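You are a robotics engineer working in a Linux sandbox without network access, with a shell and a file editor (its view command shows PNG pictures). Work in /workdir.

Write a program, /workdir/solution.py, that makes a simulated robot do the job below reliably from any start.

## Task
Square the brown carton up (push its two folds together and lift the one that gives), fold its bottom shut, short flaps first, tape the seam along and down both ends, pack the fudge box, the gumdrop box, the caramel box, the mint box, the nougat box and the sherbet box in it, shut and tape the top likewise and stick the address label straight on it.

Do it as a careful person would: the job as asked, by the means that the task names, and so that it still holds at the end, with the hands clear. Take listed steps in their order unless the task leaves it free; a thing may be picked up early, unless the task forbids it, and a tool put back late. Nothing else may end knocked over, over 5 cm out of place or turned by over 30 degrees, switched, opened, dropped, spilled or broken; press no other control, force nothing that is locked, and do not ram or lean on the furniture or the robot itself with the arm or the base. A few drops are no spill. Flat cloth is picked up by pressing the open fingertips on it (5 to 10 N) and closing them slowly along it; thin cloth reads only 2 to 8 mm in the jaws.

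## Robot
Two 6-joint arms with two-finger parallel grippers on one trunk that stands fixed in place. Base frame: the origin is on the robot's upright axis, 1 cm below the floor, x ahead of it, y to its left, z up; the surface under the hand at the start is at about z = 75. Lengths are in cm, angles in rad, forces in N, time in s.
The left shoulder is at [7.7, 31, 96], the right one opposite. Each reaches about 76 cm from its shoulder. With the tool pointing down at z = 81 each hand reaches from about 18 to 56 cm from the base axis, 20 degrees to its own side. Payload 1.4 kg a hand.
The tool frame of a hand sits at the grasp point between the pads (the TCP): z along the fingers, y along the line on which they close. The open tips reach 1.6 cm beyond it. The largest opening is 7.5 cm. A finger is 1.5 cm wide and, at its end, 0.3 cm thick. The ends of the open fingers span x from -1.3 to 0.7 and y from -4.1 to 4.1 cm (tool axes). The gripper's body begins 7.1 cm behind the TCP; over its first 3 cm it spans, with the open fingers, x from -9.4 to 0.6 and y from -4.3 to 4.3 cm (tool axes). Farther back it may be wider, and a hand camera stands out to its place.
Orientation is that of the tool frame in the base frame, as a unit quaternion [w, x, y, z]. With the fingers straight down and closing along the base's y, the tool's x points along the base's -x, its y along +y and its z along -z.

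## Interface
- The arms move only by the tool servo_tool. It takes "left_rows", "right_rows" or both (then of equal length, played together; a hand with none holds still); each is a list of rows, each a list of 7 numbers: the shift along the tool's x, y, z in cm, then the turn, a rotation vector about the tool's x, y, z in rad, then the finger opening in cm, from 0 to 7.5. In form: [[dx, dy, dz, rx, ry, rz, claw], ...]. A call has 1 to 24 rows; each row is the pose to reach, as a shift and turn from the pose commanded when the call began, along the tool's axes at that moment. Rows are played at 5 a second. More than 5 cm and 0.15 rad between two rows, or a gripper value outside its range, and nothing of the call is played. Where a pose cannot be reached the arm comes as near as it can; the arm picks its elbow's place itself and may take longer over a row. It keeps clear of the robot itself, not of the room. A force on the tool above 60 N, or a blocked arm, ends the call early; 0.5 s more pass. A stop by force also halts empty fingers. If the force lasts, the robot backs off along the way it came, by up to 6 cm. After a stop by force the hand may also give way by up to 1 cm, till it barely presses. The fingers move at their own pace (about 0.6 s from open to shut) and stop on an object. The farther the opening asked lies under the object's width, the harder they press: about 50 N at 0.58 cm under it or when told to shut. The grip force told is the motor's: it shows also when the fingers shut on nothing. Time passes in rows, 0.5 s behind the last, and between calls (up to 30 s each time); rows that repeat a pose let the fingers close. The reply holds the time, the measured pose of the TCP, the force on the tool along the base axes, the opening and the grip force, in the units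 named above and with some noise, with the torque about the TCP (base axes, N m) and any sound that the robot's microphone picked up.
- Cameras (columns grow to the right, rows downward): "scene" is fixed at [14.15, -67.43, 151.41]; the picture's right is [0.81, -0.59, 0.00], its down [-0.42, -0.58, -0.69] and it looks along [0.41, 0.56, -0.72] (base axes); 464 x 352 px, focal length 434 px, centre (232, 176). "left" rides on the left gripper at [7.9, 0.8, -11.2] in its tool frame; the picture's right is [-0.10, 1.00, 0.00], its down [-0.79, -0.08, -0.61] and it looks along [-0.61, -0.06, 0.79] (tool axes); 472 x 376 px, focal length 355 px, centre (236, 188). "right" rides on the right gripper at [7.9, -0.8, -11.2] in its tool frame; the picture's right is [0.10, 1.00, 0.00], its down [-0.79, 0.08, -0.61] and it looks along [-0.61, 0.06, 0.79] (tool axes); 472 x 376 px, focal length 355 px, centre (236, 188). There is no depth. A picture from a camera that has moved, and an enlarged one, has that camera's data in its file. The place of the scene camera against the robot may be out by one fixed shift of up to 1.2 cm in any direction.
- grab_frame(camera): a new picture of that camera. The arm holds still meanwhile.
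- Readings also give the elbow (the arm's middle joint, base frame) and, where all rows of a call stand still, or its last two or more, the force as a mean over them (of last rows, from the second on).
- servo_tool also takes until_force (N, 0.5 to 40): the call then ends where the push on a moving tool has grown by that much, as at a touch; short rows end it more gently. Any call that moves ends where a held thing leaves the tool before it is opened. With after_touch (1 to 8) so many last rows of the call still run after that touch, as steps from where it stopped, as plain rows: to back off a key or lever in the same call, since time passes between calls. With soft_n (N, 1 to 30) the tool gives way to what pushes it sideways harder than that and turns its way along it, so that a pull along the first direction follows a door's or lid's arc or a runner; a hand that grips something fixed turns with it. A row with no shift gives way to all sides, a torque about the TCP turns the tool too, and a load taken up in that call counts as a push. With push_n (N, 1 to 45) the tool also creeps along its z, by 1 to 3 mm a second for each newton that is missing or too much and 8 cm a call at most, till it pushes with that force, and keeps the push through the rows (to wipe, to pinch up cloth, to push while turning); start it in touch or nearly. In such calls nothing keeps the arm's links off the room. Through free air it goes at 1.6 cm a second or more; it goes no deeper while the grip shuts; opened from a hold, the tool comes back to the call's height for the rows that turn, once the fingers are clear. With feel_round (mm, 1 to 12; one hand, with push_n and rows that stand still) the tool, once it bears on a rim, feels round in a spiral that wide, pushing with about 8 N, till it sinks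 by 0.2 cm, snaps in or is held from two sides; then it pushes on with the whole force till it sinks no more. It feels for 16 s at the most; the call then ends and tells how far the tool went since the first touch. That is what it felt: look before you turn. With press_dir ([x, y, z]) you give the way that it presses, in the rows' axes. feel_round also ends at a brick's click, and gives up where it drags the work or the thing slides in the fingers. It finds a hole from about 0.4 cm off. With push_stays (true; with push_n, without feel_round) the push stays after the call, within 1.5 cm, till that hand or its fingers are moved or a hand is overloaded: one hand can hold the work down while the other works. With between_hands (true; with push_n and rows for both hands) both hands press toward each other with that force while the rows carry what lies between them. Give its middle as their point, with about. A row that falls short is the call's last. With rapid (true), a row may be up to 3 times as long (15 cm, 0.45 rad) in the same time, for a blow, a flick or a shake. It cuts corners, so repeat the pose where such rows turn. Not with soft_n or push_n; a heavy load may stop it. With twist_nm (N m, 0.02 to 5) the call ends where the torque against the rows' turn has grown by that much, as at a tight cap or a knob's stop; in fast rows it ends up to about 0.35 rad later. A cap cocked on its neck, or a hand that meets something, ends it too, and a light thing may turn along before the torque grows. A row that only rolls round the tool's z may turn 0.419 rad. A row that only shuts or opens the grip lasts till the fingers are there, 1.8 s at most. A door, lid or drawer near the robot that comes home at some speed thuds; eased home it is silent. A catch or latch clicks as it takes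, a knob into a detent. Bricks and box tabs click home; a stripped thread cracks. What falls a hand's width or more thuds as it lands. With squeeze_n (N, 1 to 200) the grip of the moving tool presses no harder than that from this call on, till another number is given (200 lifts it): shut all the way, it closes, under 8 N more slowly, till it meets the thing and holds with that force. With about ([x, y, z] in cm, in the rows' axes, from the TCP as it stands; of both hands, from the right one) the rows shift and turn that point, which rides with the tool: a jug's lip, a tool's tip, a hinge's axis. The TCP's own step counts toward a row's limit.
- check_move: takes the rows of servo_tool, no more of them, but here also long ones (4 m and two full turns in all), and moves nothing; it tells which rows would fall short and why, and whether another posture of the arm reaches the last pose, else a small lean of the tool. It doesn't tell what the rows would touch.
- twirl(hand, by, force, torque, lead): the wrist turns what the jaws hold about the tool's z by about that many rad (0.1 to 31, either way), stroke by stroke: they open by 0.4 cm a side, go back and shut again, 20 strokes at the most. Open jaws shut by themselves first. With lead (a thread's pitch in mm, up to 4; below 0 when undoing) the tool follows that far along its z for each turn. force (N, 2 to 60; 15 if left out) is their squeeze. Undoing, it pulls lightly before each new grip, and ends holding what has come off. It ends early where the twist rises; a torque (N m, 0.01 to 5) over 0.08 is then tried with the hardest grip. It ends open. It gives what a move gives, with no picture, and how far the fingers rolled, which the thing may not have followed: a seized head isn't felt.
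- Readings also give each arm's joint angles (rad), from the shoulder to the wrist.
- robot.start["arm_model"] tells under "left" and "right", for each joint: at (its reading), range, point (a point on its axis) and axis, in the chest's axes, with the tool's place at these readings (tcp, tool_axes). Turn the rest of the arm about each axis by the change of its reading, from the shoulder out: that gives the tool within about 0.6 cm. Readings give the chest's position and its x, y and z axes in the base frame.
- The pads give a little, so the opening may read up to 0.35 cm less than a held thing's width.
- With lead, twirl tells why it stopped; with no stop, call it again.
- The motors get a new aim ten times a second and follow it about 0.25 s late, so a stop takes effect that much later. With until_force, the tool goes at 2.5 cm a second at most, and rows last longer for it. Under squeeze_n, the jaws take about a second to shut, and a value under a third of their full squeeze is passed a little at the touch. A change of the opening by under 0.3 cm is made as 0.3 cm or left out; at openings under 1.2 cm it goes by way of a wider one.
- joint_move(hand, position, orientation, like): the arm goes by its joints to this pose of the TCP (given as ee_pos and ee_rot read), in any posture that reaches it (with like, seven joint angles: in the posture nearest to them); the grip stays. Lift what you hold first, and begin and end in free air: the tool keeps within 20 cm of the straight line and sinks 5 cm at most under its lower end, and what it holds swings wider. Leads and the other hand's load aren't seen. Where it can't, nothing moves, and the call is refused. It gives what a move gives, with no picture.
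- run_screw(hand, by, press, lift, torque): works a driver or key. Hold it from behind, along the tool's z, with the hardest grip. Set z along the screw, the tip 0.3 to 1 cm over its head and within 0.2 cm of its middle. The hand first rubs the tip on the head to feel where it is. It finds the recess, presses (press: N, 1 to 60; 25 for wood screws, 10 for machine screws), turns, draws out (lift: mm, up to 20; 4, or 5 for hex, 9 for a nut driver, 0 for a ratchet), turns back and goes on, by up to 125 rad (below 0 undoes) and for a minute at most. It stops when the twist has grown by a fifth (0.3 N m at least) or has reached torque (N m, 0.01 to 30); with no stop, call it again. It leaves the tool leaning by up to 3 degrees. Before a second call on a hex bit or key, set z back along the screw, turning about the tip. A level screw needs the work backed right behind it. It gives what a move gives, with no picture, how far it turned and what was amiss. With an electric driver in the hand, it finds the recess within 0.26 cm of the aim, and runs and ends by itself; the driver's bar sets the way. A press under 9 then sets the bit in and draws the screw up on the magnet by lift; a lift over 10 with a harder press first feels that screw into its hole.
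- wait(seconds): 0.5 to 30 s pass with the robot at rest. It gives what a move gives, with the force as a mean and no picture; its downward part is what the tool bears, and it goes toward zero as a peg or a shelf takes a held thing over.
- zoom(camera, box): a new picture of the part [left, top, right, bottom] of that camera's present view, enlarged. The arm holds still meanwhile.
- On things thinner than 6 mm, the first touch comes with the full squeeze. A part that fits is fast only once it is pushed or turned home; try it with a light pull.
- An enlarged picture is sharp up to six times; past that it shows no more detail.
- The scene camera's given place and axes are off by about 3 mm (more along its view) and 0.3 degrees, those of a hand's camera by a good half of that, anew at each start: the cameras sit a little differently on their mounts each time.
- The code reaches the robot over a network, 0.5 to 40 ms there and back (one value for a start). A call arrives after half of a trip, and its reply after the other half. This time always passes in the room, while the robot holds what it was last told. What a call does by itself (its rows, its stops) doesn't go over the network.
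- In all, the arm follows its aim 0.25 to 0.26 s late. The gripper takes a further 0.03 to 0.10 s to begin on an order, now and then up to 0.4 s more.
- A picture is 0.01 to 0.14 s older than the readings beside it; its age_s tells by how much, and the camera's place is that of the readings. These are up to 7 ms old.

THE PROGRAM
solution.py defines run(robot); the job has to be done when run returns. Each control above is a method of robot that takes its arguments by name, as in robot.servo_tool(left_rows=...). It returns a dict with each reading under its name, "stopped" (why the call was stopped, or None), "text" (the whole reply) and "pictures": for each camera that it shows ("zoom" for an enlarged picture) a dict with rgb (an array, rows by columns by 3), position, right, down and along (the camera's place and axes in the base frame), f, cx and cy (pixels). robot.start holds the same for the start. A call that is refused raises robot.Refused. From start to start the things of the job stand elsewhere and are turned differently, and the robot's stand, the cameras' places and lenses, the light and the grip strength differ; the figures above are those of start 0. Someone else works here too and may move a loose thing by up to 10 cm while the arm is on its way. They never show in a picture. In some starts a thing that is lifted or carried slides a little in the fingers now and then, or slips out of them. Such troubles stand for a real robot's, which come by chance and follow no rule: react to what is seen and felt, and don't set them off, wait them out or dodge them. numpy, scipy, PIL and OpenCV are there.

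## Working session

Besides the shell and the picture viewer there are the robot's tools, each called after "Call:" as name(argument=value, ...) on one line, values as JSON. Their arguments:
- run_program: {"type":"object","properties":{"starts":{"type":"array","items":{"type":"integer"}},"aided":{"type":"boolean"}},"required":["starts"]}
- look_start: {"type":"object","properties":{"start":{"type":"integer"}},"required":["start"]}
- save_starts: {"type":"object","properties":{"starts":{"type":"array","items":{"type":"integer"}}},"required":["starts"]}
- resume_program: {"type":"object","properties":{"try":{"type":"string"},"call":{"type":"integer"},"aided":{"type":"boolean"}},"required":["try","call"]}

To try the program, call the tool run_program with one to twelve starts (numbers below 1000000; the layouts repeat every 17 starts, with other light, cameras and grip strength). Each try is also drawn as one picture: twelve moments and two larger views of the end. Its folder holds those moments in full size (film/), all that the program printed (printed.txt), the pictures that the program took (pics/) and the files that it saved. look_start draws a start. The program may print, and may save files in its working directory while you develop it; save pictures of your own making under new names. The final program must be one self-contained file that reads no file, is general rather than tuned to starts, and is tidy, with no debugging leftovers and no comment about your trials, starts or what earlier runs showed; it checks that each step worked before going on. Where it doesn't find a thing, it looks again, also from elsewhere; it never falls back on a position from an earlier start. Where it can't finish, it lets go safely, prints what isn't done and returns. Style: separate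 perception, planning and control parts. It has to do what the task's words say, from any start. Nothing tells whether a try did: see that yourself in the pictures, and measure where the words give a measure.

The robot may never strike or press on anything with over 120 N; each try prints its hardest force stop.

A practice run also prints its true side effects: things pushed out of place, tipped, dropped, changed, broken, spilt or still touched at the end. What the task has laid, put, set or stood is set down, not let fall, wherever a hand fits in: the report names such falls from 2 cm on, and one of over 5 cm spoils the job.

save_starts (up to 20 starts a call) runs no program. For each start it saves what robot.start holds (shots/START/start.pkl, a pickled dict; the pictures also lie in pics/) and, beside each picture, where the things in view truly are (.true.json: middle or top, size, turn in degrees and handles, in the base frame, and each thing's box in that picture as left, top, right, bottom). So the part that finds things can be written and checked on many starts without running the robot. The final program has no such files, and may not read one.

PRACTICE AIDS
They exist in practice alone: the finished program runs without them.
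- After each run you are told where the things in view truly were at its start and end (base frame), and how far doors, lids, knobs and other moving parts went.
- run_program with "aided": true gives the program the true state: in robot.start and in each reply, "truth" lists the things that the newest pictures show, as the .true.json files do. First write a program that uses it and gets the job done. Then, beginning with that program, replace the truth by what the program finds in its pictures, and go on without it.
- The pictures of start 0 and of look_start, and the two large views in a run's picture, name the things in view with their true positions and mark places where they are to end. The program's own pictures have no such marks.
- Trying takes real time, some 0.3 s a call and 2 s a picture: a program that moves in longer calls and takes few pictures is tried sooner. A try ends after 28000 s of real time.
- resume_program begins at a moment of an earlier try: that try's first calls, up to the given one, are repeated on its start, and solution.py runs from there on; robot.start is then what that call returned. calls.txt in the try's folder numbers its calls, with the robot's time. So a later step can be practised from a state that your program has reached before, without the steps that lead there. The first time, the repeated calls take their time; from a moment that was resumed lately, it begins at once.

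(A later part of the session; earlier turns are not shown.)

```bash
cd /workdir && cat src/a_*.py src/b_*.py src/c_*.py
```

```text
"""Erect a carton, tape its bottom, pack six boxes, tape its top and label it.

Parts: geometry, models (arms and things), perception, planning, control, and the job's steps.
Lengths are in cm and forces in N. Joint angles are in rad, all other angles in degrees.
"""
import contextlib
import itertools
from dataclasses import dataclass, field, replace

import cv2
import numpy as np
from scipy.spatial.distance import cdist
from scipy.spatial.transform import Rotation

# =============================================================================================
# Geometry. Poses are 4x4 matrices; most helpers also take stacks of their arguments.
# =============================================================================================

X, Y, UP = np.eye(3)


def sin(degrees):
    return np.sin(np.radians(degrees))


def cos(degrees):
    return np.cos(np.radians(degrees))


def bearing(vector):
    return np.degrees(np.arctan2(vector[1], vector[0]))


def wrap(degrees, period=360):
    return (degrees + period / 2) % period - period / 2


def norm(vector):
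    return np.linalg.norm(vector, axis=-1)


def unit(vector):
    vector = np.asarray(vector, float)
    return vector / np.maximum(norm(vector), 1e-9)[..., None]


def spin(axis, radians):
    """Rotation about the coordinate axis 0, 1 or 2."""
    i, j = (axis + 1) % 3, (axis + 2) % 3
    c, s = np.cos(radians), np.sin(radians)
    matrix = np.zeros(np.shape(radians) + (3, 3))
    matrix[..., axis, axis] = 1
    matrix[..., i, i], matrix[..., i, j], matrix[..., j, i], matrix[..., j, j] = c, -s, s, c
    return matrix


def pose(place=(0, 0, 0), axes=np.eye(3)):
    place = np.asarray(place, float)
    matrix = np.zeros(np.broadcast_shapes(place.shape[:-1], axes.shape[:-2]) + (4, 4))
    matrix[..., :3, :3], matrix[..., :3, 3], matrix[..., 3, 3] = axes, place, 1
    return matrix


def vec(x, y, z):
    return np.stack(np.broadcast_arrays(x, y, z), -1).astype(float)


def shift(x=0, y=0, z=0):
    return pose(vec(x, y, z))


def rot_x(degrees):
    return pose(axes=spin(0, np.radians(degrees)))


def rot_y(degrees):
    return pose(axes=spin(1, np.radians(degrees)))


def rot_z(degrees):
    return pose(axes=spin(2, np.radians(degrees)))


def twist(values):
    """Pose from a shift and a rotation vector."""
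    return pose(values[:3], Rotation.from_rotvec(values[3:], degrees=True).as_matrix())


def place_of(matrix):
    return matrix[..., :3, 3]


def inverse(matrix):
    axes = np.swapaxes(matrix[..., :3, :3], -1, -2)
    return pose(-(axes @ matrix[..., :3, 3:])[..., 0], axes)


def apply(matrix, points):
    """One point, or rows of points, taken from the pose's frame into its parent's."""
    points = np.asarray(points, float)
    if points.ndim == 1:
        return matrix[..., :3, :3] @ points + place_of(matrix)
    return points @ np.swapaxes(matrix[..., :3, :3], -1, -2) + matrix[..., None, :3, 3]


def turn_between(first, second):
    return Rotation.from_matrix(first[:3, :3].T @ second[:3, :3]).as_rotvec()


def blend(first, second, part):
    axes = first[:3, :3] @ Rotation.from_rotvec(part * turn_between(first, second)).as_matrix()
    return pose(place_of(first) + part * (place_of(second) - place_of(first)), axes)


def grid(*values):
    """Every combination of the values, as one flat array for each."""
    return [axis.ravel() for axis in np.meshgrid(*values, indexing='ij')]


CORNERS = np.array(list(itertools.product((-1., 1.), repeat=3)))
FACES = [[0, 1, 3, 2], [4, 6, 7, 5], [0, 4, 5, 1], [2, 3, 7, 6], [1, 5, 7, 3]]


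@dataclass
class Block:
    """A cuboid: the pose of its middle and half its size."""
    frame: np.ndarray
    half: np.ndarray

    def corners(self):
        return apply(self.frame, CORNERS * np.asarray(self.half)[..., None, :])

    def faces(self):
        """The four sides and the top."""
        return self.corners()[..., FACES, :]

    def distance(self, points):
        local = self.frame[:3, :3].T @ (np.reshape(points, (-1, 3)) - place_of(self.frame)).T
        beyond = np.abs(local) - np.reshape(self.half, (3, 1))
        outside = np.sqrt(np.square(np.maximum(beyond, 0)).sum(0))
        return (outside + np.minimum(beyond.max(0), 0)).reshape(np.shape(points)[:-1])


class Trouble(Exception):
    """A step did not turn out as it should."""


class NoWay(Trouble):
    """A step could not be planned."""


# =============================================================================================
# Model of the arms
# =============================================================================================

HANDS = ('left', 'right')
OTHER = {'left': 'right', 'right': 'left'}
SIDE = {'left': -1, 'right': 1}
JOINT_RANGE = np.array([[-2.58, -1.535, 0.035, -1.535, -1.535, -2.059],
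                        [2.58, 2.059, 3.054, 1.535, 1.535, 2.059]])
STIFFNESS = np.array([8000, 8000, 8000, 1000, 1000, 1000.])     # N cm per rad
UPPER_ARM, FOREARM, WRIST_LINK, ELBOW_SET = 26.4, 25.22, 7.4, 0.24
WRIST_TO_TOOL = np.array([4.4, 0, 16.62])
FINGERTIP = np.array([-0.3, 0, 1.6])
OPEN = 7.5
ASIDE = {hand: np.array([-1.1 * SIDE[hand], -0.4, 1.8, 1.1, 0, 0]) for hand in HANDS}
REST = {hand: np.array([-2.05 * SIDE[hand], -0.5, 1.95, 1.1, 0, 0]) for hand in HANDS}
PEDESTAL = Block(shift(2, 0, 85), np.array([15.3, 50, 4]))
TRUNK = Block(shift(-5.5, 0, 135), np.array([4, 4, 45]))

# Balls (x, y, z, radius) in the tool frame that cover the hand and one shut finger.
HAND_BALLS = np.array([[-4.4, 0, -14.5, 3.3], [-4.4, 0, -11.5, 3.3], [-7, 2.6, -8.8, 2.6],
                       [-7, -2.6, -8.8, 2.6], [-1.8, 2.6, -8.8, 2.6], [-1.8, -2.6, -8.8, 2.6],
                       *([out, 0, -12.2, 1.4] for out in (0.5, 2, 3.5, 5, 6.5)), [8.3, 0, -11.7, 2.2]])
FINGER_BALLS = np.array([[-4.5, 1, -5.3, 2], [-1.7, 1, -4, 2], [-1, 0.8, -2, 1.5],
                         [-0.5, 0.5, -0.3, 1], [-0.3, 0.3, 1, 0.7]])
LINK_RADIUS = 3.8


def joint_margin(joints):
    return np.minimum(joints - JOINT_RANGE[0], JOINT_RANGE[1] - joints).min(-1)


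def fingertip_at(point, attitude):
    """Tool pose that has the fingertip at the point."""
    return pose(point, attitude[..., :3, :3]) @ pose(-FINGERTIP)


def hand_camera(hand):
    """The camera's pose in the tool frame."""
    along, right = unit([-0.61, 0.06 * SIDE[hand], 0.79]), unit([0.1 * SIDE[hand], 1, 0])
    right = unit(right - along * (along @ right))
    return pose([7.9, -0.8 * SIDE[hand], -11.2], np.c_[right, np.cross(along, right), along])


class Arm:
    """Kinematics of one arm, given the errors of its mount and of its joint readings."""

    def __init__(self, hand, mount_error=np.zeros(6), joint_error=np.zeros(6)):
        self.base = shift(6, -30 * SIDE[hand], 96) @ twist(mount_error)
        self.joint_error = np.radians(joint_error)

    def chain(self, joints):
        """Tool pose, and the points shoulder, elbow, wrist, hand root and wrist motor."""
        q = np.moveaxis(joints + self.joint_error, -1, 0)
        swing = self.base[:3, :3] @ spin(2, q[0])
        shoulder = place_of(self.base) + 2 * swing[..., 0]
        elbow = shoulder + UPPER_ARM * (swing @ spin(1, q[1]))[..., 2]
        wrist = elbow + FOREARM * (swing @ spin(1, q[1] + q[2] - ELBOW_SET))[..., 2]
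        link = swing @ spin(1, q[1] + q[2] + q[3])
        root = wrist + WRIST_LINK * link[..., 2]
        axes = link @ spin(0, q[4]) @ spin(2, q[5])
        return pose(root + axes @ WRIST_TO_TOOL, axes), (shoulder, elbow, wrist, root, root - 6.5 * link[..., 0])

    def tool(self, joints):
        return self.chain(joints)[0]

    def solve(self, tool):
        """Joint readings for a tool pose, and the margin to their limits (below 0: out of reach)."""
        local = inverse(self.base) @ tool
        root = apply(local, -WRIST_TO_TOOL)
        swing = np.arctan2(root[..., 1], root[..., 0])
        axes = spin(2, -swing) @ local[..., :3, :3]
        pitch = np.arctan2(axes[..., 0, 2], axes[..., 2, 2]) % (2 * np.pi)
        out = norm(root[..., :2]) - 2 - WRIST_LINK * np.sin(pitch)
        up = root[..., 2] - WRIST_LINK * np.cos(pitch)
        span = np.hypot(out, up)
        bend = np.arccos(np.clip((span ** 2 - UPPER_ARM ** 2 - FOREARM ** 2) / (2 * UPPER_ARM * FOREARM), -1, 1))
        lean = np.arctan2(out, up) - np.arctan2(FOREARM * np.sin(bend), UPPER_ARM + FOREARM * np.cos(bend))
        joints = np.stack([swing, lean, bend + ELBOW_SET, pitch - lean - bend - ELBOW_SET,
                           -np.arcsin(np.clip(axes[..., 1, 2], -1, 1)),
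                           np.arctan2(axes[..., 1, 0], axes[..., 1, 1])], -1) - self.joint_error
        return joints, np.minimum(joint_margin(joints), (UPPER_ARM + FOREARM - span) / 10)

    def balls(self, joints, gap, load=None):
        """Middles and radii of balls that cover the load, arm and hand; the fingertips come last."""
        tool, (shoulder, elbow, wrist, root, motor) = self.chain(joints)
        parts = np.linspace(0.2, 1, 5)
        links = np.stack([shoulder + part * (elbow - shoulder) for part in parts[1:]]
                         + [elbow + part * (wrist - elbow) for part in parts] + [root, motor], -2)
        finger = FINGER_BALLS + [0, gap / 2, 0, 0]
        fingers = np.stack([finger, finger * [1, -1, 1, 1]], 1).reshape(-1, 4)
        local = np.vstack(([] if load is None else [load]) + [HAND_BALLS, fingers])
        return (np.concatenate([links, apply(tool, local[:, :3])], -2),
                np.r_[np.full(links.shape[-2] - 2, LINK_RADIUS), 3.4, 3.4, local[:, 3]])

    def swept(self, tools, gap=0., load=None):
        """The balls of all these tool poses together."""
        middles, radii = self.balls(self.solve(np.reshape(tools, (-1, 4, 4)))[0], gap, load)
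        return middles.reshape(-1, 3), np.tile(radii, len(middles))

    def straining(self, tool, *forces):
        """The joint angles to aim at so that the soft arm, stopped at `tool`, exerts each (force, tool point)."""
        joints = self.solve(tool)[0]
        changes = (self.tool(joints[..., None, :] + 1e-5 * np.eye(6)) - self.tool(joints)[..., None, :, :]) / 1e-5
        return joints + sum(apply(changes, point) @ force for force, point in forces) / STIFFNESS

    def exerting(self, tool, *forces):
        return self.tool(self.straining(tool, *forces))


# =============================================================================================
# Models of the things
# =============================================================================================

CARD = 0.3          # thickness of the carton's card
FLAPS = 'NRFL'      # near, right, far and left, as the robot sees them; N and F are the long ones


def sprung_back(angle):
    """Where a flap comes to rest after it has been held at the angle for some seconds."""
    return 0.64 * (angle - 9)


def rectangle(length, width):
    return CORNERS[FACES[-1]] * [length / 2, width / 2, 0]


@dataclass(frozen=True)
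class Thing:
    """Something on the table. While it is being looked for, its fields may be arrays of guesses."""
    x: float
    y: float
    table: float
    yaw: float
    scale: float = 1.

    frame = property(lambda self: shift(self.x, self.y, self.table) @ rot_z(self.yaw))
    place = property(lambda self: vec(self.x, self.y, self.table))

    def point(self, along, across, up):
        return self.place + (self.frame[..., :3, :3] @ vec(along, across, up)[..., None])[..., 0]

    def way(self, along, across, up):
        return self.point(along, across, up) - self.place

    def moved_to(self, frame):
        return replace(self, x=frame[0, 3], y=frame[1, 3], yaw=bearing(frame[:3, 0]))

    def is_near(self, other, distance, angle):
        return norm(self.place - other.place) < distance and abs(self.yaw - other.yaw) < angle

    def patch(self, along, across, step=3.):
        """Points just over the table that cover a rectangle, given by its limits in this thing's frame."""
        spans = [np.linspace(*limits, int(np.ptp(limits) / step) + 2) for limits in (along, across)]
        return apply(self.frame, vec(*grid(*spans), 1.5))


@dataclass(frozen=True)
class Carton(Thing):
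    """The carton. Its frame is on the table under its middle, x along its length to the right.

    The flap angles are those of the end that is worked on, from 0 (open) to 90 (shut). That end is
    on top, or faces the robot while the carton is lying.
    """
    corner: float = 2.          # angle between the walls: 0 flat, 90 square
    N: float = 0.
    R: float = 0.
    F: float = 0.
    L: float = 0.
    lying: bool = True
    other_end_shut: bool = False
    contents: tuple = ()        # boxes, in the carton's frame

    length = property(lambda self: 24.0 * self.scale)       # inside measures
    width = property(lambda self: 17.0 * self.scale)
    wall = property(lambda self: 10.1 * self.scale)
    flap = property(lambda self: self.width / 2)
    rim = property(lambda self: self.wall + (CARD / 2 if self.other_end_shut else self.flap))
    top = property(lambda self: self.rim + CARD / 2)        # of the shut long flaps
    end = property(lambda self: self.length / 2 + CARD)     # x of the right wall's outside

    def span(self, name):
        return self.length if name in 'NF' else self.width

    def holds(self, box):
        return (np.abs(apply(inverse(self.frame), box.place))[:2] < (self.length / 2, self.width / 2)).all()

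    def opened_to(self, corner):
        """The lying carton after its walls have swung up, the lowest one staying in place."""
        moved = self.frame @ shift(self.width / 2 * (cos(corner) - cos(self.corner)))
        return replace(self.moved_to(moved), corner=corner)

    def hinge(self, name):
        """Frame in the middle of a flap's crease: x along it, y inward, z along the open flap."""
        tube = self.frame
        if self.lying:
            whole = self.rim + self.flap
            tube = tube @ shift(0, whole / 2, CARD + self.width / 2 * sin(self.corner)) @ rot_x(90)
        if name in 'FL':
            tube = tube @ rot_z(180)
        if name in 'NF':
            middle = shift(-self.width / 2 * cos(self.corner), -self.width / 2 * sin(self.corner), self.rim)
        else:
            middle = shift(self.length / 2, 0, self.rim - CARD) @ rot_z(self.corner)
        return tube @ middle @ shift(y=-CARD / 2)

    def flap_frame(self, name, angle=None):
        return self.hinge(name) @ rot_x(-np.asarray(getattr(self, name) if angle is None else angle))

    def panels(self):
        """Frame, half width and half height of the four walls and then of the four flaps."""
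        heights = [self.rim if name in 'NF' else self.rim - 1.5 * CARD for name in FLAPS]
        walls = [(self.hinge(name) @ shift(z=-height / 2), self.span(name) / 2, height / 2)
                 for name, height in zip(FLAPS, heights)]
        return walls + [(self.flap_frame(name) @ shift(z=self.flap / 2), self.span(name) / 2 - CARD, self.flap / 2)
                        for name in FLAPS]

    def faces(self):
        outsides = [apply(frame, vec(wide, CARD / 2, high)[..., None, :] * CORNERS[FACES[2]])
                    for frame, wide, high in self.panels()]
        return np.stack(np.broadcast_arrays(*outsides), -3)

    def blocks(self, without=''):
        card = [Block(frame, vec(wide, CARD / 2, high))
                for name, (frame, wide, high) in zip('....' + FLAPS, self.panels()) if name not in without]
        return card + [Block(self.frame @ box.middle, box.size / 2) for box in self.contents]


@dataclass(frozen=True)
class Box(Thing):
    """A box of sweets, with x along its longer side on the table."""
    shape: tuple = (7.5, 5., 3.)

    size = property(lambda self: np.multiply.outer(self.scale, self.shape))
    middle = property(lambda self: self.frame @ shift(z=self.size[..., 2] / 2))

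    def blocks(self):
        return [Block(self.middle, self.size / 2)]

    def faces(self):
        return self.blocks()[0].faces()


# In the order of packing: the usual size, the hue of the box and that of the band on it.
BOXES = {'fudge': ((8.0, 5.2, 3.4), 55, -55), 'gumdrop': ((7.8, 5.0, 2.8), 0, -88),
         'caramel': ((7.5, 5.0, 3.25), -53, -130), 'mint': ((7.05, 4.55, 2.2), -128, 0),
         'nougat': ((8.0, 4.45, 2.8), 128, 0), 'sherbet': ((7.25, 4.8, 3.0), -87, -87)}
PLAINEST_FIRST = ('fudge', 'nougat', 'sherbet', 'caramel', 'mint', 'gumdrop')   # whose hue is on no other box


@dataclass(frozen=True)
class Gun(Thing):
    """The tape gun on its side. Its own frame is at the handle's end, in the middle of the tape's width."""
    HALF_WIDTH = 2.9
    ROLLER, ROLLER_RADIUS = np.array([29.45, -3.3, 0]), 1.25
    ROLL = np.array([19.2, 2.5, 0])
    WEIGHT, WEIGHT_AT = 4.3, np.array([18.5, 1, 0])
    BALLS = np.array([[1, 0, 0, 1.7], [4, 0, 0, 1.7], [7, 0, 0, 1.7], [21.6, 2.5, 0, 3.4], [16.8, 2.5, 0, 3.4],
                      [19.2, 4.9, 0, 3.4], [19.2, 0, 0, 3.4], [25, -1.5, 0, 3], [28.6, -2, 0, 2.7]])

    own_frame = property(lambda self: self.frame @ shift(z=self.HALF_WIDTH))

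    def blocks(self):
        return [Block(self.own_frame @ shift(6.2, 0, -0.7), vec(6.2, 1.1, 1.9)),
                Block(self.own_frame @ shift(19.2, 2.3), vec(5.3, 5.5, 2.9)),
                Block(self.own_frame @ shift(27.5, -1.5), vec(3.2, 3.1, 2.9))]

    def faces(self):
        """The red parts: the handle and the hub of the roll."""
        hub = self.own_frame[..., None, :, :] @ pose(self.ROLL + 2.5 * UP) @ rot_z(np.arange(0, 180, 30))
        return np.concatenate([self.blocks()[0].faces(), apply(hub, rectangle(7.4, 2))], -3)


@dataclass(frozen=True)
class Label(Thing):
    """The label, with x along it away from the end that overhangs its feeder. That end may be bent up."""
    height: float = 7.5
    bent: float = 0.
    LENGTH, WIDTH = 11.4, 7.6

    face = property(lambda self: self.frame @ shift(z=self.height))

    def blocks(self):
        """The feeder, and the label on it."""
        return [Block(self.frame @ shift(2.6, 0, self.height / 2), vec(5.9, 6, self.height / 2)),
                Block(self.face, vec(self.LENGTH / 2, self.WIDTH / 2, 0.5))]

    def faces(self):
        halves = self.face @ shift(self.LENGTH / 4), self.face @ rot_y(self.bent) @ shift(-self.LENGTH / 4)
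        return apply(np.stack(np.broadcast_arrays(*halves), -3), rectangle(self.LENGTH / 2, self.WIDTH))


@dataclass(frozen=True)
class Board(Thing):
    """The leaning board with the instructions. Its frame is on its front edge, x away from the robot."""

    def blocks(self):
        return [Block(self.frame @ rot_y(28) @ shift(10, 0, 15), vec(10, 26, 15)),
                Block(self.frame @ shift(30, 0, 40), vec(10, 90, 40))]


@dataclass
class Workplace:
    """Where everything was last seen. The table's edges have their x pointing off it."""
    carton: Carton = None
    gun: Gun = None
    label: Label = None
    board: Board = None
    boxes: dict = field(default_factory=dict)
    edges: list = field(default_factory=list)

    table = property(lambda self: self.carton.table)

    def things(self, *without):
        things = [self.carton, self.gun, self.label, self.board, *self.boxes.values()]
        return [thing for thing in things if thing and not any(thing is other for other in without)]

    def inside_edges(self, points):
        return np.min([(edge.place - points) @ edge.way(1, 0, 0) for edge in self.edges], 0)


def distance_to(things, points):
    return np.min([np.full(points.shape[:-1], 99.)]
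                  + [block.distance(points) for thing in things for block in thing.blocks()], 0)
```

```bash
cd /workdir && cat src/d_v*.py src/d_w*.py src/e_*.py
```

```text
# =============================================================================================
# Perception: fitting models to pictures
# =============================================================================================

CARTON_TINT = np.array([0.20, -0.33])


def ramp(value, low, high):
    return np.clip((value - low) / (high - low), 0, 1)


class View:
    """A picture, its camera's pose, and where the robot may be in the way.

    A tint is (log red/green, log blue/green): shading hardly changes it.
    """

    def __init__(self, picture, frame):
        self.frame, self.focal = frame, picture['f']
        self.centre = np.array([picture['cx'], picture['cy']]) - 0.5
        self.level = np.log(cv2.GaussianBlur(picture['rgb'].astype(np.float32), (0, 0), 0.8) + 4)
        self.light = self.level.max(-1)
        self.tint = self.level[..., ::2] - self.level[..., 1:2]
        self.size = np.array(self.light.shape[::-1])
        self.hidden = np.zeros(self.light.shape, bool)
        self.may_be_carton = ~self.hidden
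        self.grey, self.brown, self.table_light = np.zeros(2), CARTON_TINT, np.median(self.light)

    def rays(self, pixels):
        """Unit directions in the camera's frame."""
        slope = (pixels - self.centre) / self.focal
        return unit(vec(slope[..., 0], slope[..., 1], 1))

    def pixels(self, seen):
        """Pixels of points given in the camera's frame."""
        return seen[..., :2] / np.maximum(seen[..., 2:], 0.1) * self.focal + self.centre

    def project(self, points):
        return self.pixels(apply(inverse(self.frame), points))

    def on_level(self, pixels, height):
        rays = self.rays(pixels) @ self.frame[:3, :3].T
        return place_of(self.frame) + rays * (height - self.frame[2, 3]) / np.minimum(rays[..., 2:], -1e-3)

    def shows(self, pixels):
        return ((pixels >= 0) & (pixels <= self.size - 1)).all(-1)

    def sample(self, image, pixels):
        index = np.clip(np.rint(pixels), 0, self.size - 1).astype(int)
        return image[index[..., 1], index[..., 0]]

    def lattice(self, step=1):
        return np.dstack(np.meshgrid(np.arange(0, self.size[0], step), np.arange(0, self.size[1], step)))

    def hide(self, middles, radii):
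        mask = self.hidden.astype(np.uint8)
        for seen, radius in zip(apply(inverse(self.frame), middles), radii):
            if seen[2] > 2 * radius:
                size = self.focal * radius * norm(seen) / seen[2] ** 2
                cv2.circle(mask, np.rint(self.pixels(seen)).astype(int).tolist(), int(size), 1, -1)
        self.hidden = mask > 0

    def beside(self, carton):
        """Make the view ready for a search for other things, which a carton that is not flat may hide."""
        seen = apply(inverse(self.frame), carton.faces())
        mask = beyond_outline(seen, self.rays(self.lattice()).reshape(-1, 3)) < 1 / norm(seen).mean()
        self.may_be_carton = mask.reshape(self.hidden.shape)
        self.hidden = self.hidden | (self.may_be_carton & (carton.corner > 8))
        return self


def beyond_outline(faces, rays):
    """By what angle each ray misses the outline of the faces (negative within it), in a camera's frame."""
    sides = unit(np.cross(faces, np.roll(faces, -1, -2)))
    sides *= -np.sign((sides * faces.mean(-2, keepdims=True)).sum(-1, keepdims=True))
    misses = sides.astype(np.float32).reshape(-1, 3) @ rays.astype(np.float32).T
    return misses.reshape(*sides.shape[:-1], -1).max(-2).min(-2)


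def covered(faces, points):
    """Which points lie behind one of the rectangular faces, in a camera's frame."""
    origin = faces[..., 0, :]
    first, second = faces[..., 1, :] - origin, faces[..., 3, :] - origin
    axes = np.stack([np.cross(first, second), first / norm(first)[..., None] ** 2,
                     second / norm(second)[..., None] ** 2]).astype(np.float32)
    offsets = (axes * origin).sum(-1, keepdims=True).astype(np.float32)
    along = axes @ np.swapaxes(points, -1, -2).astype(np.float32)
    part = offsets[0] / (along[0] + 1e-9)
    within = (np.abs(part * along[1:] - offsets[1:] - 0.5) < 0.5).all(0)
    return (within & (part > 0) & (part < 1 - 0.6 / norm(points)[..., None, :])).any(-2)


class Sighting:
    """What one view says about one thing.

    `likeness` gives for each pixel how much it looks like the thing: from -1, over 0 where the
    picture cannot tell, to 1.
    """

    def __init__(self, view, likeness):
        self.view = view
        self.likeness = np.where(view.hidden, np.maximum(likeness, 0), likeness).astype(np.float32)

    def attend(self, points, slack):
        """Prepare to score guesses that lie within `slack` of the points."""
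        view = self.view
        self.density = view.focal / norm(points.mean(0) - place_of(view.frame))
        pixels = view.project(points)
        low = np.clip(pixels.min(0) - slack * self.density, 0, view.size - 1)
        high = np.clip(pixels.max(0) + slack * self.density, low + 1, view.size)
        step = max(1., np.sqrt(np.prod(high - low) / 1500))
        spots = np.stack(grid(np.arange(low[0], high[0], step), np.arange(low[1], high[1], step)), -1)
        spots += np.random.default_rng(0).uniform(-0.5, 0.5, spots.shape) * step
        self.rays = view.rays(spots)
        self.gains = view.sample(cv2.GaussianBlur(self.likeness, (0, 0), step / 4), spots) * (step / self.density) ** 2
        slopes = [cv2.Sobel(view.level, cv2.CV_32F, *order, scale=1 / 8) for order in ((1, 0), (0, 1))]
        reach = max(1, int(0.2 * self.density))
        self.edges = np.stack([cv2.GaussianBlur(
            cv2.dilate(ramp(np.abs(slopes[0] * np.float32(cos(angle)) + slopes[1] * np.float32(sin(angle))).max(-1),
                            0.015, 0.06) * ~view.hidden, np.ones((2 * reach + 1,) * 2)), (0, 0), reach)
            for angle in range(0, 180, 30)]) - 0.3 * ~view.hidden

    def score(self, faces):
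        """For each guess: the area of likeness that it covers, and the length of edges that it explains."""
        seen = apply(inverse(self.view.frame), faces)
        area = (beyond_outline(seen, self.rays) < 0) @ self.gains
        starts = seen.reshape(len(seen), -1, 1, 3)
        runs = np.roll(seen, -1, -2).reshape(starts.shape) - starts
        points = starts + runs * np.linspace(0.1, 0.9, 5)[:, None]
        pixels = self.view.pixels(points)
        ways = pixels[:, :, 3:4] - pixels[:, :, 2:3]
        bins = np.rint(np.arctan2(ways[..., 0], -ways[..., 1]) * 6 / np.pi).astype(int) % 6
        index = np.clip(np.rint(pixels), 0, self.view.size - 1).astype(int)
        shown = self.view.shows(pixels) & ~covered(seen, points.reshape(len(seen), -1, 3)).reshape(pixels.shape[:-1])
        length = (self.edges[bins, index[..., 1], index[..., 0]] * shown * norm(ways)).sum((1, 2)) / self.density
        return area + 0.3 * length

    def contour(self, near=None, most=250):
        """Rays along the border of what looks like the thing, where nothing hides it."""
        inside = (self.likeness > 0).astype(np.uint8)
        inside = cv2.morphologyEx(inside, cv2.MORPH_OPEN, np.ones((3, 3)))
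        border = (inside > cv2.erode(inside, np.ones((3, 3)))) & (cv2.erode(self.likeness, np.ones((5, 5))) < -0.4)
        pixels = np.argwhere(border & ~self.view.hidden)[:, ::-1]
        smooth = cv2.GaussianBlur(self.likeness, (0, 0), 1.)
        slope = np.stack([self.view.sample(cv2.Sobel(smooth, cv2.CV_32F, *order, scale=1 / 8), pixels)
                          for order in ((1, 0), (0, 1))], -1)
        depth = np.clip(self.view.sample(smooth, pixels) / (norm(slope) + 1e-6), -2, 2)
        rays = self.view.rays(pixels - depth[:, None] * unit(slope))
        if near is not None:
            faces, slack = near
            seen = apply(inverse(self.view.frame), faces)
            rays = rays[np.abs(beyond_outline(seen, rays)) * norm(seen).mean() < slack]
        return rays[::len(rays) // most + 1]


def varied(thing, names, values):
    return replace(thing, **dict(zip(names, np.moveaxis(values, -1, 0))))


def search(thing, spread, sightings, rounds=12, crowd=120):
    """Vary the fields named in `spread` until the thing fits the sightings; gives it and its score."""
    names, sigma = list(spread), np.array(list(spread.values()), float)
    start = np.array([getattr(thing, name) for name in names], float)
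    for sighting in sightings:
        sighting.attend(thing.faces().reshape(-1, 3), 3 + 2 * spread.get('x', 0))

    def scores(guesses):
        faces = varied(thing, names, guesses).faces()
        return sum(sighting.score(faces) for sighting in sightings) - 0.1 * norm((guesses - start) / sigma) ** 2

    dice = np.random.default_rng(0)
    guesses = np.vstack([start, start + sigma * dice.normal(size=(3 * crowd, len(names)))])
    values = scores(guesses)
    for reach in np.geomspace(0.7, 0.06, rounds):
        best = np.argsort(-values)[:crowd // 8]
        steps = dice.standard_t(2, size=(crowd, len(names))) * (dice.random((crowd, len(names))) < 0.5)
        first, second, third = guesses[dice.choice(best, (3, crowd))]
        fresh = first + 0.5 * (second - third) * dice.random((crowd, 1)) + 0.6 * reach * sigma * steps
        fresh = np.clip(fresh, start - 3 * sigma, start + 3 * sigma)
        guesses, values = np.vstack([guesses[best], fresh]), np.r_[values[best], scores(fresh)]
    return varied(thing, names, guesses[values.argmax()]), values.max()


def refine(thing, spread, sightings):
    """Lay the outline of a nearly placed thing onto its contours."""
    names, sigma = list(spread), np.array(list(spread.values()), float)
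    start = np.array([getattr(thing, name) for name in names], float)
    contours = [(inverse(sighting.view.frame), sighting.contour((thing.faces(), 1.))) for sighting in sightings]

    def misses(steps):
        faces = varied(thing, names, start + sigma * steps).faces()
        seen = [apply(camera, faces) for camera, _ in contours]
        return np.concatenate([beyond_outline(faces, rays) * norm(faces).mean() / 0.15
                               for faces, (_, rays) in zip(seen, contours)])

    return varied(thing, names, start + sigma * robust_fit(misses, len(names)))


def robust_fit(misses, count, scales=(2, 1, 1, 1)):
    """Gauss-Newton steps for values of unit spread; misses far beyond the present scale count little."""
    values = np.zeros(count)
    for scale in scales:
        miss = misses(values)
        slopes = np.stack([misses(values + 0.01 * step) - miss for step in np.eye(count)], -1) / 0.01
        weighted = slopes.T * 0.2 / (scale ** 2 + miss ** 2)
        values = values - np.linalg.solve(weighted @ slopes + np.eye(count), weighted @ miss + values)
    return values


def agreement(thing, sighting):
    """The share of the thing's visible outline that looks like it, and the share of it that is visible."""
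    view, corners = sighting.view, thing.faces().reshape(-1, 3)
    pixels = np.clip(view.project(corners), -view.size, 2 * view.size)
    spots = np.stack(grid(*np.linspace(pixels.min(0), pixels.max(0), 40).T), -1)
    spots = spots[beyond_outline(apply(inverse(view.frame), thing.faces()), view.rays(spots)) < 0]
    likeness = view.sample(sighting.likeness, spots) * view.shows(spots)
    return (likeness > 0).sum() / max(1, (likeness != 0).sum()), (likeness != 0).sum() / max(1, len(spots))


def misfit(thing, sighting):
    """Along the outline, how many pixels contradict it (unlike the thing inside, or like it outside), and how many tell."""
    view = sighting.view
    seen = apply(inverse(view.frame), thing.faces())
    beyond = beyond_outline(seen, view.rays(view.lattice(3)).reshape(-1, 3)) * norm(seen).mean()
    likeness = sighting.likeness[::3, ::3].ravel() * (np.abs(np.abs(beyond) - 1.4) < 0.7)
    return (likeness * np.sign(beyond) > 0.5).sum(), (np.abs(likeness) > 0.5).sum()


# =============================================================================================
# Perception: where the cameras and tools truly are
# =============================================================================================

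FINGER_OUTLINE = np.array([[0.3, 0, 1.7], [0.3, 0.4, 1.7], [0.6, 0, -7], [0.6, 2.4, -7], [0.2, 2.3, -5.5],
                           [-8, 0, -6], [-8, 2, -6]])


@dataclass
class Shot:
    """A picture, and how the arms stood when it was taken."""
    camera: str
    picture: dict
    joints: dict
    gaps: dict
    loads: dict


@dataclass
class Calibration:
    """The errors of the arms and cameras, and how each camera shows grey and the carton's brown."""
    errors: np.ndarray = field(default_factory=lambda: np.zeros((7, 6)))
    colours: dict = field(default_factory=dict)

    # For each arm its mount, joints and camera; then the scene camera. In cm and degrees.
    SPREAD = np.array([[1.5, 1.5, 1.5, 1, 1, 1.5], [1, 1.5, 1.5, 3, 3, 3], [0.2] * 6] * 2
                      + [[0.8, 0.8, 0.8, 0.3, 0.3, 0.3]])

    def arm(self, hand):
        return Arm(hand, *self.errors[3 * HANDS.index(hand):][:2])

    def camera(self, shot):
        if shot.camera == 'scene':
            picture = shot.picture
            axes = np.c_[picture['right'], picture['down'], picture['along']]
            return pose(picture['position'], axes) @ twist(self.errors[6])
        hand = shot.camera
        return self.arm(hand).tool(shot.joints[hand]) @ hand_camera(hand) @ twist(self.errors[3 * HANDS.index(hand) + 2])

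    def view(self, shot):
        view = View(shot.picture, self.camera(shot))
        unlearnt = np.median(view.tint, (0, 1)), view.brown, view.table_light
        view.grey, view.brown, view.table_light = self.colours.get(shot.camera, unlearnt)
        view.tint -= view.grey
        coarse = view.lattice(4)
        mask = beyond_outline(apply(inverse(view.frame), PEDESTAL.faces()), view.rays(coarse.reshape(-1, 2))) < 0.015
        mask = cv2.resize(mask.reshape(coarse.shape[:2]).astype(np.uint8), view.size.tolist())
        if shot.camera in HANDS:
            mask[int(0.8 * view.size[1]):] = 1
            for side in (-1, 1):
                finger = (FINGER_OUTLINE + [0, shot.gaps[shot.camera] / 2, 0]) * [1, side, 1]
                pixels = view.pixels(apply(inverse(hand_camera(shot.camera)), finger))
                cv2.fillConvexPoly(mask, cv2.convexHull(pixels.astype(np.int32)), 1)
            mask = cv2.dilate(mask, np.ones((11, 11)))
        view.hidden = mask > 0
        for hand in HANDS:
            middles, radii = self.arm(hand).balls(shot.joints[hand], shot.gaps[hand], shot.loads[hand])
            count = len(radii) - (len(HAND_BALLS) + 2 * len(FINGER_BALLS)) * (hand == shot.camera)
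            foot = place_of(self.arm(hand).base) + np.outer([-5, 0, 5], UP)
            view.hide(np.vstack([foot, middles[:count]]), np.r_[[4.5] * 3, radii[:count]] + 1.2)
        return view

    def learn_colours(self, shots, carton):
        """From the flat carton and the table round it."""
        for camera in {shot.camera for shot in shots}:
            card, table = [], []
            for view in (self.view(shot) for shot in shots if shot.camera == camera):
                pixels = view.lattice(4)[~view.hidden[::4, ::4]]
                points = view.on_level(pixels, carton.table)
                distance = np.min([block.distance(points) for block in carton.blocks()], 0)
                colours = view.sample(np.dstack([view.tint + view.grey, view.light]), pixels)
                card.append(colours[distance < 0.7])
                table.append(colours[(distance > 2) & (distance < 12)])
            card, table = np.median(np.vstack(card), 0), np.median(np.vstack(table), 0)
            self.colours[camera] = table[:2], card[:2] - table[:2], table[2]

    def fit(self, shots, carton):
        """Find the errors that make all pictures agree on the flat carton; gives it and the usual miss."""
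        self.learn_colours(shots, carton)
        spread = dict(x=3, y=3, yaw=3, table=2, scale=0.01)
        start = np.array([getattr(carton, name) for name in spread])
        contours = [sight_carton(self.view(shot)).contour((carton.faces(), 5), most=100) for shot in shots]
        postures = {hand: np.array([shot.joints[hand] for shot in shots if shot.camera == hand]) for hand in HANDS}

        def adopt(values):
            self.errors = values[len(spread):].reshape(self.SPREAD.shape) * self.SPREAD
            return varied(carton, spread, start + values[:len(spread)] * list(spread.values()))

        def misses(values):
            faces = adopt(values).faces()
            seen = [apply(inverse(self.camera(shot)), faces) for shot in shots]
            outlines = [beyond_outline(faces, rays) * norm(faces).mean() / 0.15 for faces, rays in zip(seen, contours)]
            strays = [place_of(self.arm(hand).tool(joints) - Arm(hand).tool(joints)).ravel() / 0.7
                      for hand, joints in postures.items()]
            return np.concatenate(outlines + strays)

        values = robust_fit(misses, len(spread) + self.errors.size, scales=(8, 8, 5, 5, 3, 3, 2, 2, 1.5, 1.5, 1.5))
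        return adopt(values), 0.15 * np.median(np.abs(misses(values)))


# =============================================================================================
# Perception: finding the things
# =============================================================================================

def like_tint(view, tint, tolerance, palest=0.5, deepest=2.):
    """Likeness to a colour whose tint may be off sideways by the tolerance, and paler or deeper."""
    depth = view.tint @ (tint / (tint @ tint))
    off = np.abs(view.tint @ (unit(tint)[::-1] * [1, -1]))
    return 2 * np.minimum.reduce([ramp(depth, palest - 0.25, palest + 0.25), ramp(depth, deepest + 0.3, deepest - 0.3),
                                  ramp(off, 1.5 * tolerance, 0.5 * tolerance)]) - 1


def sight_carton(view):
    """Dark pixels, as in the carton's inside or on the robot, have no tint to go by."""
    return Sighting(view, like_tint(view, view.brown, 0.13) * ramp(view.light, 3.6, 4.1))


def patches(mask, least):
    """Pixel lists of the mask's connected patches, largest first."""
    count, labels, stats, _ = cv2.connectedComponentsWithStats(mask.astype(np.uint8))
    order = 1 + np.argsort(-stats[1:, cv2.CC_STAT_AREA])
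    return [np.argwhere(labels == label)[:, ::-1] for label in order[:8] if stats[label, cv2.CC_STAT_AREA] >= least]


def find_flat_carton(view, table):
    """The brown patch at table height, in front of the robot, that is most like the flat carton."""
    sighting, fits = sight_carton(view), []
    for patch in patches(cv2.erode(sighting.likeness, np.ones((5, 5))) > 0.5, 300)[:4]:
        x, y, _ = np.median(view.on_level(patch, table), 0)
        if 15 < x < 70 and abs(y) < 45:
            fits.append(search(Carton(x, y, table, -90), dict(x=4, y=6, yaw=15), [sighting], rounds=8))
    if fits:
        carton = refine(max(fits, key=lambda fit: fit[1])[0], dict(x=2, y=2, yaw=3, table=1), [sighting])
        match, visible = agreement(carton, sighting)
        if match > 0.9 and visible > 0.5:
            return carton
    return None


def fit_carton(expected, spread, sightings):
    """The carton that fits the sightings best, or None if even that leaves much of its outline empty."""
    carton, _ = search(expected, spread, sightings, rounds=6 + 2 * len(spread))
    carton = refine(carton, {name: 0.5 if name in ('x', 'y') else 2 for name in spread}, sightings)
    match, visible = np.transpose([agreement(carton, sighting) for sighting in sightings])
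    return carton if visible.sum() > 0.3 and match @ visible > 0.8 * visible.sum() else None


def like_hue(view, hue, least=0.3):
    """From 0 to 1. Before the carton an orange has to be deep, as its brown is a pale orange."""
    off = np.abs(wrap(np.degrees(np.arctan2(view.tint[..., 1], view.tint[..., 0])) - hue))
    near_brown = view.may_be_carton & (like_tint(view, view.brown, 0.11, deepest=1.6) > 0)
    return ramp(off, 28, 14) * ramp(norm(view.tint), 0.4 * least, 1.6 * least) * ~near_brown


def best_contrast(guesses, views, images, inside, outside):
    """The guess for which the images, over all views, are highest at `inside` against `outside`."""
    points = apply(guesses.frame, np.vstack([inside, outside])).astype(np.float32)
    total, count = np.zeros((2, len(points)))
    for view, image in zip(views, images):
        pixels = view.project(points)
        values = np.where(view.shows(pixels), view.sample(np.where(view.hidden, np.nan, image), pixels), np.nan)
        steps = np.clip(values[:, :len(inside)] - values[:, len(inside):], -1, 1)
        total, count = total + np.nansum(steps, 1), count + np.isfinite(steps).sum(1)
    contrast = total / (count + 0.25 * len(inside) * np.sqrt(len(views)))
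    return guesses.moved_to(guesses.frame[contrast.argmax()]), contrast.max()


def best_views(thing, views, most=5):
    """The views that show the thing whole and largest."""
    corners = thing.faces().reshape(-1, 3)

    def worth(view):
        pixels = view.project(corners)
        share = (view.shows(pixels) & ~view.sample(view.hidden, pixels)).mean()
        return (share - 0.55) * min(10., view.focal / norm(place_of(view.frame) - thing.place))

    return [view for view in sorted(views, key=worth)[::-1][:most] if worth(view) > 0]


def fit_seed(seed, spread, views, likeness):
    """Fit a roughly found thing; gives it and its score, or None if the pictures do not bear it out."""
    sightings = [Sighting(view, likeness(view)) for view in best_views(seed, views)]
    if not sightings:
        return None, 0
    thing, score = search(seed, spread, sightings)
    thing = refine(thing, {name: 3 if name == 'yaw' else sigma / 3 for name, sigma in spread.items()}, sightings)
    if np.median([agreement(thing, sighting)[0] for sighting in sightings]) < 0.7:
        return None, 0
    return thing, score


def around(thing, reach, step, yaws):
    """Guesses within reach of a thing."""
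    offsets = np.arange(-reach, reach + 0.1, step)
    x, y, yaw = grid(thing.x + offsets, thing.y + offsets, thing.yaw + np.asarray(yaws))
    return replace(thing, x=x, y=y, yaw=yaw)


def ring(radius, height, count=8):
    angles = np.arange(count) * 360 / count
    return vec(radius * cos(angles), radius * sin(angles), height)


def like_box(view, name, place):
    """Likeness to the box's two colours or, less so, to its white; the print on it is filled in."""
    _, hue, band_hue = BOXES[name]
    table_light = np.percentile(view.sample(view.light, view.project(place + ring(7.5, 0, 24))), 60)
    white = ramp(view.light - table_light, 0.03, 0.13) * (norm(view.tint) < 0.25)
    likeness = np.maximum.reduce([like_hue(view, hue), like_hue(view, band_hue), 0.7 * white])
    size = int(0.5 * view.focal / norm(place_of(view.frame) - place)) * 2 + 1
    return 2 * cv2.morphologyEx(likeness, cv2.MORPH_CLOSE, cv2.getStructuringElement(cv2.MORPH_ELLIPSE, (size, size))) - 1


def find_box(name, expected, reach, views, others):
    """The named box within reach of where it is expected, but not on one of the other things."""
    shape, hue, _ = BOXES[name]
    guesses = around(expected, reach, 1, [0])
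    free = np.all([block.distance(guesses.place + UP) > 1.2 for thing in others for block in thing.blocks()], 0)
    if not free.any():
        return None
    guesses = replace(guesses, x=guesses.x[free], y=guesses.y[free], yaw=expected.yaw)
    seed, contrast = best_contrast(guesses, views, [like_hue(view, hue) for view in views],
                                   np.vstack([ring(1.3, 2), ring(2.6, 1.5)]), ring(6.5, 2, 16))
    if contrast < 0.1:
        return None
    best, best_score = None, 0
    for order in ((0, 1, 2), (0, 2, 1), (1, 2, 0)):
        box, score = fit_seed(replace(seed, scale=1., shape=tuple(shape[index] for index in order)),
                              dict(x=1.2, y=1.2, yaw=50, scale=0.05), views,
                              lambda view: like_box(view, name, seed.place))
        if score > 1.1 * best_score:
            best, best_score = box, score
    return best


def like_gun(view):
    return 2 * like_hue(view, 0, 0.25) - 1


def find_gun(expected, reach, views):
    along = np.arange(1, 12, 1.5)
    inside = np.vstack([vec(along, 0, 3.5), Gun.ROLL + ring(2.5, 5.4)])
    outside = np.vstack([vec(along, 4 * (-1) ** np.arange(8), 3.5), Gun.ROLL + ring(5, 5.4)])
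    seed, contrast = best_contrast(around(expected, reach, 1.5, range(-60, 61, 8)), views,
                                   [like_gun(view) / 2 for view in views], inside, outside)
    if contrast < 0.35:
        return None
    return fit_seed(seed, dict(x=1, y=1.5, yaw=5), views, like_gun)[0]


def like_paper(view, label):
    light = cv2.morphologyEx(view.level.min(-1), cv2.MORPH_CLOSE, np.ones((5, 5)))
    spots = view.project(label.point(*grid(np.arange(-5, 6), np.arange(-3, 4), label.height)))
    white = np.percentile(view.sample(light, spots), 85)
    return 2 * ramp(light, white - 0.3, white - 0.05) * ramp(norm(view.tint), 0.35, 0.2) - 1


def find_label(expected, reach, views):
    """The white label against the dark top of its feeder."""
    along, across = grid([-2, 0.3, 2.6, 4.8], [-1, 1])
    inside = np.vstack([vec(along, 3 * across, expected.height), vec(4.8, [-2.5, 0, 2.5], expected.height),
                        vec(-4.8, [-3, 3], expected.height)])
    outside = np.vstack([vec(along, 4.8 * across, expected.height), vec(7, [-2.5, 0, 2.5, -4.8, 4.8], expected.height)])
    seed, contrast = best_contrast(around(expected, reach, 1.2, range(-60, 61, 10)), views,
                                   [view.light for view in views], inside, outside)
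    if contrast < 0.4:
        return None
    return fit_seed(seed, dict(x=1, y=1, yaw=6, height=0.2), views, lambda view: like_paper(view, seed))[0]


def find_laid_label(expected, views):
    return fit_seed(expected, dict(x=1.2, y=1.2, yaw=6, bent=0.1 + expected.bent / 3), views,
                    lambda view: like_paper(view, expected))[0]


def tape_depths(carton, views):
    """How much deeper the brown is on the seam's line than beside it: up the right end, along the top, down the left.

    It is NaN where no view shows it.
    """
    downs = np.array([3.5, 2.5, 1.5])
    points = np.vstack([vec(carton.end, 0, carton.top - downs), vec(np.linspace(10.5, -10.5, 8), 0, carton.top),
                        vec(-carton.end, 0, carton.top - downs[::-1])])
    normals = np.repeat([X, UP, -X], (3, 8, 3), 0) @ carton.frame[:3, :3].T
    points = apply(carton.frame, points[:, None] + vec(0, [-1, -0.6, 0.6, 1, -6, -5, 5, 6], 0))
    total, weights = np.zeros((2, len(points)))
    for view in views:
        pixels = view.project(points)
        depth = view.sample(view.tint, pixels) @ unit(view.brown)
        shown = (view.shows(pixels) & ~view.sample(view.hidden, pixels) & (depth > 0.15)).all(1)
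        weight = shown * ramp((unit(place_of(view.frame) - points[:, 0]) * normals).sum(1), 0.25, 0.7)
        total, weights = total + weight * (depth[:, :4].mean(1) - depth[:, 4:].mean(1)), weights + weight
    return total / np.where(weights > 0.1, weights, np.nan)


def find_edge(start, yaw, distances, length, views):
    """A straight line on the table where it gets darker, going outward from `start` in the direction `yaw`."""
    distance, turn = grid(distances, range(-16, 17, 2))
    guesses = Thing(start[0] + distance * cos(yaw), start[1] + distance * sin(yaw), start[2], yaw + turn)
    along = np.linspace(-length / 2, length / 2, 24)
    return best_contrast(guesses, views, [4 * view.level[..., 1] for view in views],
                         vec(-0.8, along, 0), vec(0.8, along, 0))[0]
```

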